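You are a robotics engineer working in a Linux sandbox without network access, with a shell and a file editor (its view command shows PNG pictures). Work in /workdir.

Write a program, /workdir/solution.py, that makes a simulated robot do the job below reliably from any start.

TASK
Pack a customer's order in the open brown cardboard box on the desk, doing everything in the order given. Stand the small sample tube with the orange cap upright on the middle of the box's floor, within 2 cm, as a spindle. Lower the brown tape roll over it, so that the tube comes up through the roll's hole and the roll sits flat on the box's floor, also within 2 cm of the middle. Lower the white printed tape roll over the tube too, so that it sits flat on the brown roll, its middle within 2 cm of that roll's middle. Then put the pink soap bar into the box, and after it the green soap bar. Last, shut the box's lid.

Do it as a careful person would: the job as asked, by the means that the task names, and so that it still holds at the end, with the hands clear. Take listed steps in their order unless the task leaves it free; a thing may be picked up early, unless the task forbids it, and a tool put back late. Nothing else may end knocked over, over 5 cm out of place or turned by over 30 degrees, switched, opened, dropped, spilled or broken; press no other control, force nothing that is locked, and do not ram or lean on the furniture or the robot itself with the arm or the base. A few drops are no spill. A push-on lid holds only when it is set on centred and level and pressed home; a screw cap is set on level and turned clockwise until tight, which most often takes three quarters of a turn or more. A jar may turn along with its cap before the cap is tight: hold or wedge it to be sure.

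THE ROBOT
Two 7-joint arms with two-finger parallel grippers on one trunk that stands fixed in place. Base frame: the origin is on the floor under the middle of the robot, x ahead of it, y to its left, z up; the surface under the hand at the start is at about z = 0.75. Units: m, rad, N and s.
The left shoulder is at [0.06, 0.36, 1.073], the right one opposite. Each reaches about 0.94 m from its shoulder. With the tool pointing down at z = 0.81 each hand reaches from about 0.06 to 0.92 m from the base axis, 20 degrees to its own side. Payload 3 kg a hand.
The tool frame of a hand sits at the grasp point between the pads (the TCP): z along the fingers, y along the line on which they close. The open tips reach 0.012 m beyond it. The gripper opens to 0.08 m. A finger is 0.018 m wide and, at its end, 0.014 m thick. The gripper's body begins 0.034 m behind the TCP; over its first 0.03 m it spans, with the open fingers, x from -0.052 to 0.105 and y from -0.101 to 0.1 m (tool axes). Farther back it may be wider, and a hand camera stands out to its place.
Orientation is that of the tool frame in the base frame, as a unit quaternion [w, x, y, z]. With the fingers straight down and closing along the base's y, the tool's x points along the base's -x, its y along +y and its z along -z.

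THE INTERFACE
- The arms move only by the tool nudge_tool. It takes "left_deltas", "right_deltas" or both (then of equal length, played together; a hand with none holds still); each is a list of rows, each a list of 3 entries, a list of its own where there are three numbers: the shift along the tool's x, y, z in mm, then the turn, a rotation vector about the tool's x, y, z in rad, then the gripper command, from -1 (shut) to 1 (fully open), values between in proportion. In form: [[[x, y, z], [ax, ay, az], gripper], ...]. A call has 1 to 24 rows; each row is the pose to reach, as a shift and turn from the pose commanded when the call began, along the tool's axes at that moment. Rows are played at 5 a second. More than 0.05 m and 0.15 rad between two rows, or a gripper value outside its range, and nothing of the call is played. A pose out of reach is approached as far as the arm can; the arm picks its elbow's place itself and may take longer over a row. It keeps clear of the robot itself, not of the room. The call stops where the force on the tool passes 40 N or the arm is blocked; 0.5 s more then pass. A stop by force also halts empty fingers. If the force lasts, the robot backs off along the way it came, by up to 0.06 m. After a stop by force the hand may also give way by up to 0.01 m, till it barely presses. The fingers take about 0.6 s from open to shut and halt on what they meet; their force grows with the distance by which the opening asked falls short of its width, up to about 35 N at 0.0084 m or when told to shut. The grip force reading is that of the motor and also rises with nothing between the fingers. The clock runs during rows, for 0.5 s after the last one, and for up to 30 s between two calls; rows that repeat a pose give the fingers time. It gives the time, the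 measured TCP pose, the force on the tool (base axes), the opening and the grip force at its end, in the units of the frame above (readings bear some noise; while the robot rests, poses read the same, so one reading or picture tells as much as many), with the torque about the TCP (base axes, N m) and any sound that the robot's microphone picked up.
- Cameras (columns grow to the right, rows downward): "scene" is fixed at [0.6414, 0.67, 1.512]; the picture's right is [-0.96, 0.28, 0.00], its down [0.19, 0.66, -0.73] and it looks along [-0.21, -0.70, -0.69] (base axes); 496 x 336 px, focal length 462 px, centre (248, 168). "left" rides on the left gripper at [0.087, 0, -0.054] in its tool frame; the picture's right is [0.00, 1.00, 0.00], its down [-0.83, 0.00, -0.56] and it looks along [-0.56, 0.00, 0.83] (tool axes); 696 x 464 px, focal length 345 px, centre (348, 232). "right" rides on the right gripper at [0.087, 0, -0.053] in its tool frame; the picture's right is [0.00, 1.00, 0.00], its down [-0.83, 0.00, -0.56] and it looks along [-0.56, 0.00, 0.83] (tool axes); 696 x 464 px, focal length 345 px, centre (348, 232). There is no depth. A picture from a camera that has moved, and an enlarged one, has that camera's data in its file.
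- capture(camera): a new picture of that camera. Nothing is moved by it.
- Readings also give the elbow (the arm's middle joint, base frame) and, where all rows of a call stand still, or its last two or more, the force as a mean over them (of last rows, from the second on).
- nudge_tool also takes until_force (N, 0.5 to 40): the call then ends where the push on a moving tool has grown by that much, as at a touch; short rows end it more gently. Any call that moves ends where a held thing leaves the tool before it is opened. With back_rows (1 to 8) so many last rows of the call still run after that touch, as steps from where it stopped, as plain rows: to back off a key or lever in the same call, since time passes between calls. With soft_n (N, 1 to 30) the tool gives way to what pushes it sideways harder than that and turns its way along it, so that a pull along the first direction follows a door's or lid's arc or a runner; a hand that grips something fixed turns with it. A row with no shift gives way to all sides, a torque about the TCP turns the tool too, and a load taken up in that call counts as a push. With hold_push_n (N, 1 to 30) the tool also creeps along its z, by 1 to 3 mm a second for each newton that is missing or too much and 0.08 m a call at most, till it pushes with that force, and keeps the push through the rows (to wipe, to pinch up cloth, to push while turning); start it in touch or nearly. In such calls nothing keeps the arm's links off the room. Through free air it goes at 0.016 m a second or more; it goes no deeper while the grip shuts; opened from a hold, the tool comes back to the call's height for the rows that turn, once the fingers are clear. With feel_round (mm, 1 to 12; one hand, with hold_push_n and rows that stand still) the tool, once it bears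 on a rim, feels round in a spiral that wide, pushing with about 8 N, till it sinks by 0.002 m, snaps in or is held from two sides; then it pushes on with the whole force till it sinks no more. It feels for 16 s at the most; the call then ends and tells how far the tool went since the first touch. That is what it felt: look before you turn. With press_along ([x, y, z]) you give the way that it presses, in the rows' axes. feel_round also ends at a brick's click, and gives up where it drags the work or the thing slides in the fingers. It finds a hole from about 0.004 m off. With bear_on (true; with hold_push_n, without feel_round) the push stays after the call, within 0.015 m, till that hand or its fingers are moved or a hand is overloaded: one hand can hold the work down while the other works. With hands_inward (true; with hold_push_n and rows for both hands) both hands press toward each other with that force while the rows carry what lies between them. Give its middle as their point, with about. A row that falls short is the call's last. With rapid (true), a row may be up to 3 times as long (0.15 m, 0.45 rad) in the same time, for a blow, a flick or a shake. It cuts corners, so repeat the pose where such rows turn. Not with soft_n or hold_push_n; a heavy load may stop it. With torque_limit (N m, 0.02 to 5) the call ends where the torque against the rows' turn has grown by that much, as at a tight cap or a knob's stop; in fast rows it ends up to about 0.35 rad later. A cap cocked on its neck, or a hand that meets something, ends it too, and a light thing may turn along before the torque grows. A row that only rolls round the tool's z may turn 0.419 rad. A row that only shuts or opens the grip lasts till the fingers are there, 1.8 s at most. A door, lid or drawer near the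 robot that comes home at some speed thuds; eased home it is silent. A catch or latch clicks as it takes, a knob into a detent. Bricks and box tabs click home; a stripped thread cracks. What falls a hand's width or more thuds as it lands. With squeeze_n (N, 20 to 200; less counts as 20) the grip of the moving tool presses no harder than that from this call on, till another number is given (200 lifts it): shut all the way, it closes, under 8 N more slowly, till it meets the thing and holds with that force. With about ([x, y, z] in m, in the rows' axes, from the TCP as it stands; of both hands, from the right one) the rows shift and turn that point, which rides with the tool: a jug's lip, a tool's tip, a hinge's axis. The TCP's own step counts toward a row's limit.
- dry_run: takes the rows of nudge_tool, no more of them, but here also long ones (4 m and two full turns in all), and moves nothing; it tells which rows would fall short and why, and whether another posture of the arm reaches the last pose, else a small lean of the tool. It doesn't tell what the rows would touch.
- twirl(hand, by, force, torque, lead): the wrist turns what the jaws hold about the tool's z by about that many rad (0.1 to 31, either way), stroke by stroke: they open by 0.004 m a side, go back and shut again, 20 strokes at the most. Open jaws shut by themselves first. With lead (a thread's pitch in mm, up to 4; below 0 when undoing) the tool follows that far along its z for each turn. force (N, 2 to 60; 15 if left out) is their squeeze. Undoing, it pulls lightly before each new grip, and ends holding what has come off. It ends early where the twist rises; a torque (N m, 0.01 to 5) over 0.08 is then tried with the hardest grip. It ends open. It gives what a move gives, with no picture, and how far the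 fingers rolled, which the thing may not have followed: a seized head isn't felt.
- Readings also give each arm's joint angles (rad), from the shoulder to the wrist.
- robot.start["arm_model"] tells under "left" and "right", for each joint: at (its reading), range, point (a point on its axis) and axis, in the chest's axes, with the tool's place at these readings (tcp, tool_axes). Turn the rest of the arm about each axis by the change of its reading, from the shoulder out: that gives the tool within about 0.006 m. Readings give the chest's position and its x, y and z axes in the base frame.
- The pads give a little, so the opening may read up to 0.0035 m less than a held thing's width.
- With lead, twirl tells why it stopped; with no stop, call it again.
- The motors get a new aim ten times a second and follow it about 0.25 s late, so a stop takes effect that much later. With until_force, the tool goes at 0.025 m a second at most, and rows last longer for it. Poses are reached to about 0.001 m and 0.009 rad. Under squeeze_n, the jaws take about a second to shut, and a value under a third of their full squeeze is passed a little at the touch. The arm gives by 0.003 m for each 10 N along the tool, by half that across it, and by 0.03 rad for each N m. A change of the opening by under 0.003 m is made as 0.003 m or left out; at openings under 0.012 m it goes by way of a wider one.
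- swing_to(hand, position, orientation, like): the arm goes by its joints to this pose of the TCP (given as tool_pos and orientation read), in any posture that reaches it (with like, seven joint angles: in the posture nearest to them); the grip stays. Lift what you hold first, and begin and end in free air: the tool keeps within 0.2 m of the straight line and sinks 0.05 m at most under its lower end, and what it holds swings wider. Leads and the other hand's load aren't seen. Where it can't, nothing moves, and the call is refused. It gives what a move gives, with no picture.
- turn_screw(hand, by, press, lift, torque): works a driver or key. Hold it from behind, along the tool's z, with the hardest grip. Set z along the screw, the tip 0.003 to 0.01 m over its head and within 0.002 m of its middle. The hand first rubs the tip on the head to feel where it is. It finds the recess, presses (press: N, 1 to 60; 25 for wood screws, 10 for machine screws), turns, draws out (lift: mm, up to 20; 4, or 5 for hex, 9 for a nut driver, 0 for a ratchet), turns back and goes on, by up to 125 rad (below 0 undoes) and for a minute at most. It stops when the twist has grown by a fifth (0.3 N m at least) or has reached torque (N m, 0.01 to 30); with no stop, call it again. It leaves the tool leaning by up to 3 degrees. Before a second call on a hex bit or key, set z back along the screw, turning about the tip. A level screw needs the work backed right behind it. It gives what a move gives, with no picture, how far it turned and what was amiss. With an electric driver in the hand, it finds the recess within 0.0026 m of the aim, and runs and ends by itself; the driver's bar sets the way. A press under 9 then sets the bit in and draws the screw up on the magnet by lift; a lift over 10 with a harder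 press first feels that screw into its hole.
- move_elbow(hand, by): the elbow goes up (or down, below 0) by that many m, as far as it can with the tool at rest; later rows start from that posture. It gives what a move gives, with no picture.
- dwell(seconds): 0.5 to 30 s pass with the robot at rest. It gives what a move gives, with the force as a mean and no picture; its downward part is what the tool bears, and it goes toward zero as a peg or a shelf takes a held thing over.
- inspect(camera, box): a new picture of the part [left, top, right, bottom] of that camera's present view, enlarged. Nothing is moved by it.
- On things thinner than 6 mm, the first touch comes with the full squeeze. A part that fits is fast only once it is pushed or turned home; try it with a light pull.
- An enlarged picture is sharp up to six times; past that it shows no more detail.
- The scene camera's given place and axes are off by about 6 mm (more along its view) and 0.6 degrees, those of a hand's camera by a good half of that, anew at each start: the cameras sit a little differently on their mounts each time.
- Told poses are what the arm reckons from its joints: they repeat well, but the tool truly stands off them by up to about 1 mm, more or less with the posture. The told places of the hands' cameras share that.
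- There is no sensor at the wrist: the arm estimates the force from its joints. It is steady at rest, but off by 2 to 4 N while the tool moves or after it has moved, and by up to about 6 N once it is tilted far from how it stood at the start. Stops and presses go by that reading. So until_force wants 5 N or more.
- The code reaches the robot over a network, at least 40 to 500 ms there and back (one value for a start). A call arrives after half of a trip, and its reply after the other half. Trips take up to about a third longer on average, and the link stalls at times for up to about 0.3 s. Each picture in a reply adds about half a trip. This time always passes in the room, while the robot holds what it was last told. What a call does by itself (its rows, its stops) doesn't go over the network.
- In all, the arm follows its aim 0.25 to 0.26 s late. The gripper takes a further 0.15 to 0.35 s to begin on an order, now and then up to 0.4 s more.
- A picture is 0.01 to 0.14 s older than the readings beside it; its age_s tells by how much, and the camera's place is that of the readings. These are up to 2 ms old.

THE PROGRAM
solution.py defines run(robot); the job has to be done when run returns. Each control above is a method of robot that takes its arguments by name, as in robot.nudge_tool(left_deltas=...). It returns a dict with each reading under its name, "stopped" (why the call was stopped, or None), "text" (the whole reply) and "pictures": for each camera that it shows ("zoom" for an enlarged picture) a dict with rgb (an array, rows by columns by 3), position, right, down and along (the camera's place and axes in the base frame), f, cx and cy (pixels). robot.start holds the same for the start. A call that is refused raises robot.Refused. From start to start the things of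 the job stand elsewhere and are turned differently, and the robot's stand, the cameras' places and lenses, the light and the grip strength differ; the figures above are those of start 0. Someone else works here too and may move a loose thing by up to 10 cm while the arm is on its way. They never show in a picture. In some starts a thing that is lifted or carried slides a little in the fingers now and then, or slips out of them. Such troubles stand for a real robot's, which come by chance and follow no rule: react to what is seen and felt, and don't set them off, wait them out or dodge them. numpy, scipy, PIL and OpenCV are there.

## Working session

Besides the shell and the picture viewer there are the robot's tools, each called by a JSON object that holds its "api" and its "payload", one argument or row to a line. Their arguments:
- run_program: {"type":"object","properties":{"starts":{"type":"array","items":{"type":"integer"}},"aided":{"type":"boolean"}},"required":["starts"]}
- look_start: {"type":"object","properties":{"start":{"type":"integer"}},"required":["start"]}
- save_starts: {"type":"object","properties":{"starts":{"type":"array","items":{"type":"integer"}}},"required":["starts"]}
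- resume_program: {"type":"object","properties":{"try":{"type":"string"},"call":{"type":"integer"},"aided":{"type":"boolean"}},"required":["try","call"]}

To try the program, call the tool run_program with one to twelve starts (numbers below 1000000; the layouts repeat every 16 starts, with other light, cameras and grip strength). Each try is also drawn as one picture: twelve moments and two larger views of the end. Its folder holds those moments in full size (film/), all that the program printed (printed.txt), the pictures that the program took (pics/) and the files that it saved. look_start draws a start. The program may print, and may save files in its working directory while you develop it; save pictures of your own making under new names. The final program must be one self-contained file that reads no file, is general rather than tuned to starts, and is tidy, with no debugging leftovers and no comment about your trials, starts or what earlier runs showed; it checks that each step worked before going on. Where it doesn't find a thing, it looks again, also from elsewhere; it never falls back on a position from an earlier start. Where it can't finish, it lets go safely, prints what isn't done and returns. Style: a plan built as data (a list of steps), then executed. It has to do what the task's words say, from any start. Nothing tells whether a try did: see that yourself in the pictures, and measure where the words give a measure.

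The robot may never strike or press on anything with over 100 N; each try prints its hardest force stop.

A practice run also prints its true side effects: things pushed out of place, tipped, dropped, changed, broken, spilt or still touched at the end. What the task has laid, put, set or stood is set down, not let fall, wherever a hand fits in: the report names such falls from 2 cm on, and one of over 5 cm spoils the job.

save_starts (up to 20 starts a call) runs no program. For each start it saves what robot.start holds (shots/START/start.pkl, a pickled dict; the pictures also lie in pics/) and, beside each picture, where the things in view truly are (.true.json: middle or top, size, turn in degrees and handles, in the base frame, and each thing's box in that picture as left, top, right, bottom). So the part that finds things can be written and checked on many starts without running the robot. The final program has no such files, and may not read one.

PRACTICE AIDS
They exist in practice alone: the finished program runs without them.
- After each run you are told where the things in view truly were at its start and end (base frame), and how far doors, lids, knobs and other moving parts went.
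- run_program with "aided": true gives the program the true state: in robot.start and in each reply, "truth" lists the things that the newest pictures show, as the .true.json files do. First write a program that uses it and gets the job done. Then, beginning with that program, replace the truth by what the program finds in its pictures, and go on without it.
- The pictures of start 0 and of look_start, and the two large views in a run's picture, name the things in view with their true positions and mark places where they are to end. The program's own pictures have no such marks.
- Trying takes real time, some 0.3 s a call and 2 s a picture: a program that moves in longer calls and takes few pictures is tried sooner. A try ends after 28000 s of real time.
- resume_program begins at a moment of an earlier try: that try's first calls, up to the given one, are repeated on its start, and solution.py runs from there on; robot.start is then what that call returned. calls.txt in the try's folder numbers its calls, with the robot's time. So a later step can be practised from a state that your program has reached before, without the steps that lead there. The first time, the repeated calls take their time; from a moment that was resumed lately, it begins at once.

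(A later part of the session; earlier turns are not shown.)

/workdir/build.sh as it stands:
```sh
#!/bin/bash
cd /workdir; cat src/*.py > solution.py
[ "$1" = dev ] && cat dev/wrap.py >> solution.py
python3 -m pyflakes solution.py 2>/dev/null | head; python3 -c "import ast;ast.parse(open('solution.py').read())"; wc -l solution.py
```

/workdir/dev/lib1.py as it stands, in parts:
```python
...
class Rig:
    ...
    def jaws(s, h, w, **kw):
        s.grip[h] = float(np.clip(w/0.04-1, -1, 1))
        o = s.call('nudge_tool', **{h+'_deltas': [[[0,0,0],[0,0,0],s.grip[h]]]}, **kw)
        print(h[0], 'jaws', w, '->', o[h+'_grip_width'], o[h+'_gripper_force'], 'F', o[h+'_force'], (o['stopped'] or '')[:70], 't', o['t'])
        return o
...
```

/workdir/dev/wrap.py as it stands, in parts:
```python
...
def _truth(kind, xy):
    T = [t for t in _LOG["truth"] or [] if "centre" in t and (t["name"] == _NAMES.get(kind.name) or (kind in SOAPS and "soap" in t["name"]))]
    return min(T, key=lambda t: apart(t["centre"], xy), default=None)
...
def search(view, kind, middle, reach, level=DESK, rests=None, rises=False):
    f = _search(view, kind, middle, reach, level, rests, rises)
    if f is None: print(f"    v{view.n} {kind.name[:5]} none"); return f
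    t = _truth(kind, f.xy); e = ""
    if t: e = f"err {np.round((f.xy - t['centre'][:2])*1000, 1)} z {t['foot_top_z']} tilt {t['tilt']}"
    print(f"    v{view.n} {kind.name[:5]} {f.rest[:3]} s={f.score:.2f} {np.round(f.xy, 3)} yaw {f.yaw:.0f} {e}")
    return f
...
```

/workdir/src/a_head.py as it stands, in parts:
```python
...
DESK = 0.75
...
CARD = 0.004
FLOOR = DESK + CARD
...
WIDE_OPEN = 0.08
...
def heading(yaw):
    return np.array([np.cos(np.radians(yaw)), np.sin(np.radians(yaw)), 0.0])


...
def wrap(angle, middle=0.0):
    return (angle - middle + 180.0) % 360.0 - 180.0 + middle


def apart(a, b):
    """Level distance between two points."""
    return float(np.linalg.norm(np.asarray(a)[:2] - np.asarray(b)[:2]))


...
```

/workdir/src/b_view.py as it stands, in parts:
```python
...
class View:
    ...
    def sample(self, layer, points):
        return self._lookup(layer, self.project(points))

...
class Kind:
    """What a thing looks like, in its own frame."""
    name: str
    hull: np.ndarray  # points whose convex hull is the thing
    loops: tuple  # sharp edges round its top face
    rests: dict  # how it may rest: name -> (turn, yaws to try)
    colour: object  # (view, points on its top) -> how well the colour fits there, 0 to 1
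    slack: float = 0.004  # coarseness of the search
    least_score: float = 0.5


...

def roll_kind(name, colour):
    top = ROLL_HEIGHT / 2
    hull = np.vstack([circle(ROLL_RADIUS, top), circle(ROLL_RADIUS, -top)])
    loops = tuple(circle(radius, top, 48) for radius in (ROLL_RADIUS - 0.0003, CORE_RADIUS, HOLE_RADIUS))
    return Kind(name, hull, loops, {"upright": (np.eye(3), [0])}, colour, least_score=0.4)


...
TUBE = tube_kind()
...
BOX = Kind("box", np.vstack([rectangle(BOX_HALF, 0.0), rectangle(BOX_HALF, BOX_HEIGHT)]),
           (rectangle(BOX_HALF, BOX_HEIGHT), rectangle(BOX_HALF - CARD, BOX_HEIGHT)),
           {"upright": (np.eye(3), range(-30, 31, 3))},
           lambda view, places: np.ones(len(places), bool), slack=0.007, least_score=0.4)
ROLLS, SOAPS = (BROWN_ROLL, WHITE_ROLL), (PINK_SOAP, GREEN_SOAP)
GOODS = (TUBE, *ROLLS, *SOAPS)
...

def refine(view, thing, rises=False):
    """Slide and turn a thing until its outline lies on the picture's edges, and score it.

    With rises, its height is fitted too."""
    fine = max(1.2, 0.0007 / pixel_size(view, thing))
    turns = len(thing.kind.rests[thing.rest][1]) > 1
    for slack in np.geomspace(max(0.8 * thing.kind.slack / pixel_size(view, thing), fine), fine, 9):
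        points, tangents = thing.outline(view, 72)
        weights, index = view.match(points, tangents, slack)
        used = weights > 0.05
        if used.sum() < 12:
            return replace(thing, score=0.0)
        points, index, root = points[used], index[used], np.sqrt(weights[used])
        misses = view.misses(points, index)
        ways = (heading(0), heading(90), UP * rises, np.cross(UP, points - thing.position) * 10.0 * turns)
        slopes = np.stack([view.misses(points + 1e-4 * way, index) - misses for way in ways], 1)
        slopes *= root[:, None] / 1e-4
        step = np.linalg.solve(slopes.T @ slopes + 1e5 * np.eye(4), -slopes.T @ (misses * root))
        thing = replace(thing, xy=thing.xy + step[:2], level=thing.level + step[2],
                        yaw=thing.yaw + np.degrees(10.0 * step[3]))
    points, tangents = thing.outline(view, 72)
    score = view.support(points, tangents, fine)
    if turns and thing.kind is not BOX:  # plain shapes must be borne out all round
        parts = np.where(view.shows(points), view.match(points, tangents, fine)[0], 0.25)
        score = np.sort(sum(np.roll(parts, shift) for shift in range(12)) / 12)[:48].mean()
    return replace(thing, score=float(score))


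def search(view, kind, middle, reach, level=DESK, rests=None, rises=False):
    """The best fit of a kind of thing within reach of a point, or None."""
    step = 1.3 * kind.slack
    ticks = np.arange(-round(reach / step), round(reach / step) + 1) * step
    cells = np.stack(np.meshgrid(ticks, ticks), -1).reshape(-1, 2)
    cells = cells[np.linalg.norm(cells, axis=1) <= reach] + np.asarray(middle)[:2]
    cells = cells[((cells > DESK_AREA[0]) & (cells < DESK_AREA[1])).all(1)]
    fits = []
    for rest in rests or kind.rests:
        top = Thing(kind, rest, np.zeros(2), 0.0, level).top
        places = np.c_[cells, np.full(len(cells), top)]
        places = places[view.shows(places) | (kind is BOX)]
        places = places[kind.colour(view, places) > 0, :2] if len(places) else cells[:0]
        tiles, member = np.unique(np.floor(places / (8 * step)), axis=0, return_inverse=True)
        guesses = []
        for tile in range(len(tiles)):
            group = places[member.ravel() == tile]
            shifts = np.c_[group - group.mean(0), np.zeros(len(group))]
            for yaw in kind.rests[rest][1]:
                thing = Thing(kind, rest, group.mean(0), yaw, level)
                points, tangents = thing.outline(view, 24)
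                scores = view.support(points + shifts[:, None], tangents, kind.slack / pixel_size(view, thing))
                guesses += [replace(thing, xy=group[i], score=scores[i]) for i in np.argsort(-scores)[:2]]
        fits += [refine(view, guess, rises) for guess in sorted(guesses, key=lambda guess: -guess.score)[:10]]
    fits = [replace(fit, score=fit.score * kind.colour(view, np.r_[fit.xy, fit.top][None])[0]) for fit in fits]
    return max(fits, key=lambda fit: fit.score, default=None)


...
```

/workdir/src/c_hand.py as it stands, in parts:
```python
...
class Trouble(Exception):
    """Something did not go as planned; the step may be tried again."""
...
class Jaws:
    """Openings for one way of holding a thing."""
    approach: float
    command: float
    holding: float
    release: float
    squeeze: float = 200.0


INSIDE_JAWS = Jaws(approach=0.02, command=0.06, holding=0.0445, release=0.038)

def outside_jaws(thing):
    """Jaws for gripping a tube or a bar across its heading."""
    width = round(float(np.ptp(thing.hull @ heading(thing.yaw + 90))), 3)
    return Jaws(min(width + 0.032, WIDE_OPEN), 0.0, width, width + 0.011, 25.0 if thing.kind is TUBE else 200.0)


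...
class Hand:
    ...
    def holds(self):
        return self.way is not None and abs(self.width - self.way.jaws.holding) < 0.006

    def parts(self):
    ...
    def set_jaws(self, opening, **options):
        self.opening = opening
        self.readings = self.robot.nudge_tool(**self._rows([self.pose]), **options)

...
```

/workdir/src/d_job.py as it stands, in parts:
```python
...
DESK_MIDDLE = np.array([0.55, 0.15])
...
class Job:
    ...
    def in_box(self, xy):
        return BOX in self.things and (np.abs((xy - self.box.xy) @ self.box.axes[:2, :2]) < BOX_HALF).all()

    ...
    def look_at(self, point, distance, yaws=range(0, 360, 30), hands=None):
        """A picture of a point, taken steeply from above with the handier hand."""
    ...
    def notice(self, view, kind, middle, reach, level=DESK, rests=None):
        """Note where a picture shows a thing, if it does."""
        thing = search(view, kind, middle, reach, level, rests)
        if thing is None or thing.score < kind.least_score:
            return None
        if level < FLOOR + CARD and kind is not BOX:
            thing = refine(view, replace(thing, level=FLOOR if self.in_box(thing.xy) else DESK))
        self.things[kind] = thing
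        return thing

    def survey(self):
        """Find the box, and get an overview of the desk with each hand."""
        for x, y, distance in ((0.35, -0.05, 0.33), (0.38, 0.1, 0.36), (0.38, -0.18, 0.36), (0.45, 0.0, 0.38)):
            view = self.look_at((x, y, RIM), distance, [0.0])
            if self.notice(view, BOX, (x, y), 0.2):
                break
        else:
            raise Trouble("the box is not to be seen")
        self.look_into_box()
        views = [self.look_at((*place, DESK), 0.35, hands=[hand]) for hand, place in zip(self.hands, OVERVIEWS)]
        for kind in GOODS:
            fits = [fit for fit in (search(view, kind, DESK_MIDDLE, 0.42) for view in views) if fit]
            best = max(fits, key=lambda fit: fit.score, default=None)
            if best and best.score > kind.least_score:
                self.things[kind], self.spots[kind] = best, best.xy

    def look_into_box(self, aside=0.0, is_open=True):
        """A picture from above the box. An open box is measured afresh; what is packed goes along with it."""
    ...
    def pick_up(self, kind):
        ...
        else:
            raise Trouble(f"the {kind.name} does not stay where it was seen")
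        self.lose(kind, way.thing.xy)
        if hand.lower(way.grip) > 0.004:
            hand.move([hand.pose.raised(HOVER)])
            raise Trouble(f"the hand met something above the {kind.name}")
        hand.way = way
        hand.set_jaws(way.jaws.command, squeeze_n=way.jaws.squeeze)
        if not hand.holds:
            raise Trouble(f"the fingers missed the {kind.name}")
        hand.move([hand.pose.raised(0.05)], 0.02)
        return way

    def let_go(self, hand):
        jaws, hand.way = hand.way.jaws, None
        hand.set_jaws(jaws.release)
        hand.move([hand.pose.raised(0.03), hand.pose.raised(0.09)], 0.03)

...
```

View /tmp/z.png

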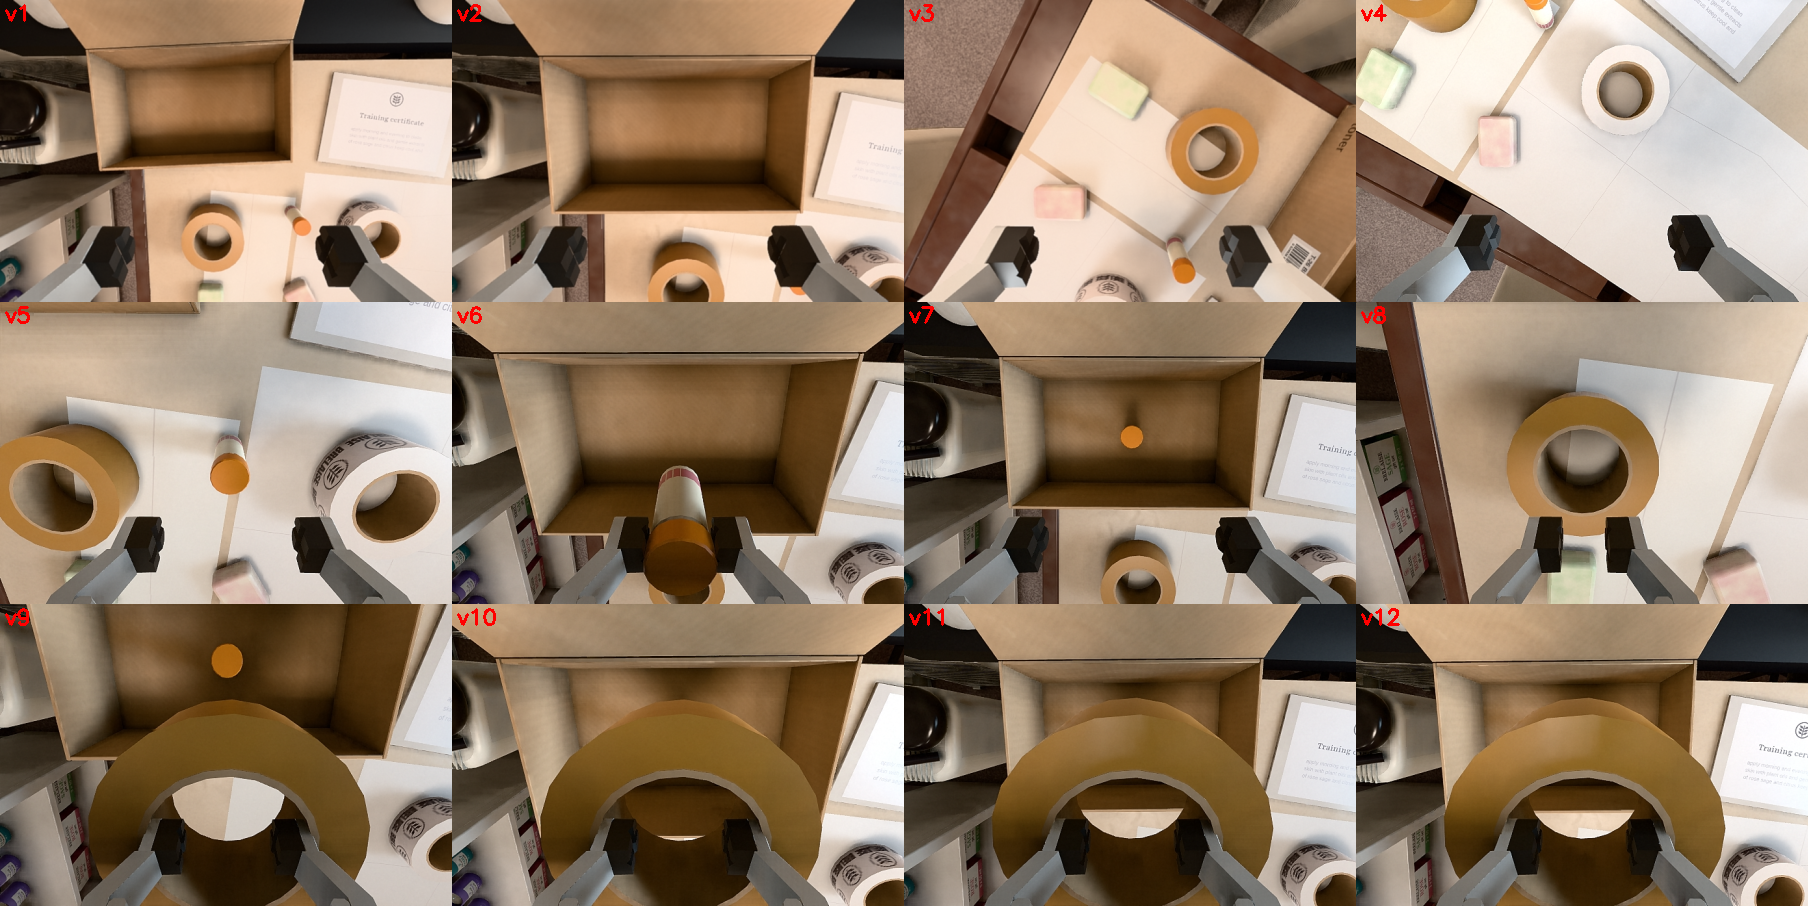

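```bash
cd /workdir; python3 - <<'E'
def sub(f,*pairs):
    s=open('src/'+f).read()
    for a,b in zip(pairs[::2],pairs[1::2]):
        assert s.count(a)>=1,(f,a)
        s=s.replace(a,b)
    open('src/'+f,'w').write(s)
sub('b_view.py',
'''def search(view, kind, middle, reach, level=DESK, rests=None, rises=False):
    """The best fit of a kind of thing within reach of a point, or None."""''',
'''def likeness(view, thing):
    """How well the colours fit a thing in its place; a lying tube also shows its pale label."""
    top = np.r_[thing.xy, thing.top]
    if thing.kind is TUBE and thing.rest == "lying":
        cap, label = view.sample(view.warmth, np.array([top, top - 0.03 * heading(thing.yaw)]))
        if label > 0.7 * cap:
            return 0.0
    return thing.kind.colour(view, top[None])[0]


def search(view, kind, middle, reach, level=DESK, rests=None):
    """The best fit of a kind of thing within reach of a point, or None."""''',
"refine(view, guess, rises)","refine(view, guess)",
"fit.score * kind.colour(view, np.r_[fit.xy, fit.top][None])[0]","fit.score * likeness(view, fit)",
"least_score: float = 0.5","least_score: float = 0.42",
", colour, least_score=0.4)",", colour)",
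"slack=0.007, least_score=0.4)","slack=0.007, least_score=0.36)")
sub('c_hand.py',
"    release: float\n","    easing: float  # change of the opening that lets go\n",
"holding=0.0445, release=0.038)","holding=0.043, easing=-0.0065)",
"width, width + 0.011, 25.0","width, 0.011, 25.0",
'''        return self.way is not None and abs(self.width - self.way.jaws.holding) < 0.006
''','''        return self.way is not None and abs(self.width - self.way.jaws.command) > 0.006
''')
sub('d_job.py',
"        if not hand.holds:\n            raise Trouble(f\"the fingers missed","        if abs(hand.width - way.jaws.holding) > 0.007:\n            raise Trouble(f\"the fingers missed",
'''        jaws, hand.way = hand.way.jaws, None
        hand.set_jaws(jaws.release)
''','''        opening = (hand.width if hand.holds else hand.way.jaws.holding) + hand.way.jaws.easing
        hand.way = None
        hand.set_jaws(min(opening, WIDE_OPEN))
''',
'''        self.look_into_box()
        views = [self.look_at(''','''        views = [view] + [self.look_at(''',
"search(view, kind, DESK_MIDDLE, 0.42) for view in views) if fit]","search(view, kind, DESK_MIDDLE, 0.42, DESK, [usual]) for view in views) if fit]",
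"        for kind in GOODS:\n            fits","        for kind in GOODS:\n            usual = next(iter(kind.rests))\n            fits",
'''        if level < FLOOR + CARD and kind is not BOX:
''','''        if level > DESK and not self.in_box(thing.xy):
            return None
        if level <= FLOOR and kind is not BOX:
''')
s=open('dev/wrap.py').read().replace(", rises=False","").replace(", rests, rises)",", rests)")
s=s.replace('''    t = _truth(kind, f.xy); e = ""''','''    t = _truth(kind, f.xy); e = ""
    if f.score < 0.36 and kind is not BOX and reach in (0.42, 0.11) and t and apart(t["centre"], f.xy) < 0.01: return f
    if f.score < 0.33 and reach in (0.42, 0.11) and kind is not BOX: return f''')
open('dev/wrap.py','w').write(s)
E
./build.sh dev
```

```text
1113 solution.py
```

{"api": "run_program", "payload": {
  "starts": [33,36],
  "aided": true
}}

```text
start 33: the program ran to its end; ended at 332 s after 178 calls; force stops 0; side effects: none; picture: runs/009_start33/film.png
truly, at the start (base frame, m): emulsion sample tube middle [0.486, 0.077, 0.788], turned -59.0 degrees; brown tape roll middle [0.527, -0.077, 0.774], turned 46.0 degrees; printed tape roll middle [0.523, 0.227, 0.774], turned -76.0 degrees; unstamped soap bar middle [0.675, 0.102, 0.762], turned -152.0 degrees; toner box middle [0.288, -0.098, 0.806], turned 92.0 degrees; unstamped soap bar middle [0.679, -0.086, 0.762], turned -2.0 degrees; toner box lid middle [0.157, -0.102, 0.94], turned to 120.0 degrees (shut 0.0, open 130.0)
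truly, at the end (base frame, m): emulsion sample tube middle [0.287, -0.097, 0.791], turned -59.0 degrees; brown tape roll middle [0.288, -0.096, 0.778], turned 46.0 degrees; printed tape roll middle [0.287, -0.096, 0.826], turned -76.0 degrees; unstamped soap bar middle [0.302, 0.001, 0.792], turned 75.0 degrees; toner box middle [0.288, -0.098, 0.806], turned 92.0 degrees; unstamped soap bar middle [0.482, 0.083, 0.788], turned -49.0 degrees; toner box lid middle [0.157, -0.102, 0.94], turned to 120.1 degrees (shut 0.0, open 130.0); large white wrapping sheet middle [0.622, 0.455, 0.75], its own corners [[0.766, 0.07, 0.75], [0.837, 0.806, 0.75], [0.478, 0.84, 0.751], [0.407, 0.104, 0.75]], 100% lying open
truly, parts that move: toner box lid turns from 0 (shut) to 130 (open) degrees: 120 at the start, 120 to 120.1 on the way, 120.1 at the end
shoulder); short by 0.014 m and 1.676 rad; another posture of the arm reaches the last pose)
    dry: right hand would fall short: row 5, 6, 7, 8, 9, 10, 11, 12, 13, 14, 15 (row 5: joint 2, 7 at its end (1 is at the shoulder); short by 0.026 m and 1.396 rad; no clear posture reaches the last pose from here; it does with the tool turned by [0.367, 0.384, 0.0] rad about the base axes)
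Trouble with 'shut the lid': no hand can get behind the lid.
    v27 white upr s=0.72 [ 0.287 -0.095] yaw 0 err [-0.1  0.8] z [0.802, 0.85] tilt 0
    v28 white upr s=0.72 [ 0.287 -0.095] yaw 0 err [-0.3  1. ] z [0.802, 0.85] tilt 0
    dry: right hand would fall short: row 5, 6, 7, 8, 9, 10, 11, 12, 13, 14, 15 (row 5: joint 2, 7 at its end (1 is at the shoulder); short by 0.026 m and 1.396 rad; no clear posture reaches the last pose from here; it does with the tool turned by [0.367, 0.384, 0.0] rad about the base axes)
    v29 box upr s=0.00 [ 0.234 -0.019] yaw 9 err [-54.2  78.7] z [0.75, 0.863] tilt 0
Trouble with 'shut the lid': the box has been moved.
    v30 white upr s=0.54 [ 0.288 -0.095] yaw 0 err [0.7 0.9] z [0.802, 0.85] tilt 0
    v31 white upr s=0.54 [ 0.287 -0.095] yaw 0 err [0.2 0.5] z [0.802, 0.85] tilt 0
    dry: left hand would fall short: row 7, 8, 9, 10, 11, 12, 13, 14 (row 7: the arm would meet the other arm; short by 0.019 m and 0.0 rad; no clear posture reaches the last pose from here)
    v32 box upr s=0.00 [ 0.228 -0.152] yaw 5 err [-59.8 -53.9] z [0.75, 0.863] tilt 0
Trouble with 'shut the lid': the box has been moved.
    v33 white upr s=0.72 [ 0.287 -0.095] yaw 0 err [-0.1  1. ] z [0.802, 0.85] tilt 0
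    v34 white upr s=0.73 [ 0.287 -0.095] yaw 0 err [-0.2  0.9] z [0.802, 0.85] tilt 0
    dry: left hand would fall short: row 5, 6, 7, 8, 9, 10, 11, 12, 13, 14, 15 (row 5: joint 7 at its end (1 is at the shoulder); short by 0.014 m and 1.676 rad; another posture of the arm reaches the last pose)
    dry: right hand would fall short: row 5, 6, 7, 8, 9, 10, 11, 12, 13, 14, 15 (row 5: joint 2, 7 at its end (1 is at the shoulder); short by 0.025 m and 1.414 rad; no clear posture reaches the last pose from here; it does with the tool turned by [0.367, 0.384, 0.0] rad about the base axes)
Trouble with 'shut the lid': no hand can get behind the lid.
    v35 white upr s=0.72 [ 0.287 -0.095] yaw 0 err [-0.2  1.1] z [0.802, 0.85] tilt 0
    v36 white upr s=0.72 [ 0.287 -0.095] yaw 0 err [-0.1  1.1] z [0.802, 0.85] tilt 0
Not done: shut the lid.
END t=332 cpu=37

start 36: the program ran to its end; ended at 542 s after 174 calls; force stops 0; side effects: tape roll is still touched; picture: runs/009_start36/film.png
truly, at the start (base frame, m): emulsion sample tube middle [0.559, 0.042, 0.788], turned 135.0 degrees; brown tape roll middle [0.535, -0.092, 0.774], turned 72.0 degrees; printed tape roll middle [0.533, 0.176, 0.774], turned -78.0 degrees; unstamped soap bar middle [0.731, 0.146, 0.762], turned 168.0 degrees; toner box middle [0.349, -0.142, 0.806], turned 93.0 degrees; unstamped soap bar middle [0.712, -0.11, 0.762], turned 73.0 degrees; toner box lid middle [0.218, -0.148, 0.94], turned to 120.0 degrees (shut 0.0, open 130.0)
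truly, at the end (base frame, m): emulsion sample tube middle [0.349, -0.142, 0.791], turned 136.0 degrees; toner box top [0.349, -0.142, 0.754], turned 93.0 degrees; brown tape roll middle [0.424, 0.461, 1.128], turned 63.0 degrees; printed tape roll middle [0.533, 0.176, 0.774], turned -78.0 degrees; unstamped soap bar middle [0.731, 0.146, 0.762], turned 168.0 degrees; toner box middle [0.349, -0.142, 0.806], turned 93.0 degrees; unstamped soap bar middle [0.712, -0.11, 0.762], turned 73.0 degrees; toner box lid middle [0.218, -0.148, 0.94], turned to 120.1 degrees (shut 0.0, open 130.0); large white wrapping sheet middle [0.622, 0.455, 0.75], its own corners [[0.766, 0.069, 0.75], [0.836, 0.806, 0.75], [0.478, 0.84, 0.751], [0.407, 0.104, 0.75]], 100% lying open
truly, parts that move: toner box lid turns from 0 (shut) to 130 (open) degrees: 120 at the start, 120 to 120.1 on the way, 120.1 at the end
n.
    v55 box upr s=0.51 [ 0.348 -0.142] yaw 2 err [-1.2 -0.5] z [0.75, 0.863] tilt 0
    v55 tube upr s=0.23 [ 0.428 -0.085] yaw 0 err [79.1 57.2] z [0.754, 0.829] tilt 0
    v56 box upr s=0.51 [ 0.348 -0.143] yaw 2 err [-1.4 -0.5] z [0.75, 0.863] tilt 0
    v56 tube upr s=0.26 [ 0.353 -0.101] yaw 0 err [ 3.7 41.4] z [0.754, 0.829] tilt 0
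    v57 tube upr s=0.24 [ 0.394 -0.151] yaw 0 err [45.4 -8.7] z [0.754, 0.829] tilt 0
    v57 tube upr s=0.28 [ 0.414 -0.123] yaw 0 err [64.9 19.2] z [0.754, 0.829] tilt 0
    v58 tube none
    v58 tube lyi s=0.39 [0.836 0.034] yaw 269 err [487.2 176.5] z [0.754, 0.829] tilt 0
    v59 tube none
    v59 tube upr s=0.24 [0.78  0.076] yaw 0 err [430.7 217.9] z [0.754, 0.829] tilt 0
    v60 tube upr s=0.17 [ 0.367 -0.2  ] yaw 0 err [ 18.2 -58.3] z [0.754, 0.829] tilt 0
    v60 tube upr s=0.23 [ 0.447 -0.242] yaw 0 err [ 98.4 -99.9] z [0.754, 0.829] tilt 0
    v61 tube upr s=0.30 [ 0.385 -0.09 ] yaw 0 err [36.3 52.2] z [0.754, 0.829] tilt 0
    v61 tube upr s=0.35 [ 0.354 -0.135] yaw 0 err [5.1 7. ] z [0.754, 0.829] tilt 0
    v62 tube none
    v62 tube upr s=0.42 [0.388 0.363] yaw 0 err [ 38.6 504.5] z [0.754, 0.829] tilt 0
    v63 tube none
    v63 tube upr s=0.24 [0.781 0.156] yaw 0 err [431.8 298.3] z [0.754, 0.829] tilt 0
    v64 tube none
    v64 tube upr s=0.30 [0.621 0.311] yaw 0 err [272.1 452.8] z [0.754, 0.829] tilt 0
    v65 tube none
    v65 tube upr s=0.28 [0.459 0.422] yaw 0 err [110.1 563.7] z [0.754, 0.829] tilt 0
    v66 tube none
    v66 tube upr s=0.31 [ 0.264 -0.052] yaw 0 err [-85.2  90. ] z [0.754, 0.829] tilt 0
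    v67 tube upr s=0.24 [ 0.394 -0.122] yaw 0 err [44.9 19.7] z [0.754, 0.829] tilt 0
    v67 tube upr s=0.24 [ 0.415 -0.124] yaw 0 err [65.8 17.8] z [0.754, 0.829] tilt 0
Trouble with 'stand the tube on the middle of the box's floor': the tube is not to be seen.
    v68 box upr s=0.54 [ 0.348 -0.142] yaw 3 err [-0.6 -0.3] z [0.75, 0.863] tilt 0
    v68 tube upr s=0.26 [ 0.344 -0.149] yaw 0 err [-5.5 -7.5] z [0.754, 0.829] tilt 0
    v69 box upr s=0.57 [ 0.349 -0.142] yaw 3 err [-0.5 -0.3] z [0.75, 0.863] tilt 0
    v69 tube upr s=0.28 [ 0.331 -0.094] yaw 0 err [-18.3  47.6] z [0.754, 0.829] tilt 0
Not done: stand the tube on the middle of the box's floor.
Not done: lower the brown tape roll over the tube.
Not done: lower the white tape roll onto the brown one.
Not done: put the pink soap bar into the box.
Not done: put the green soap bar into the box.
Not done: shut the lid.
END t=542 cpu=251
```

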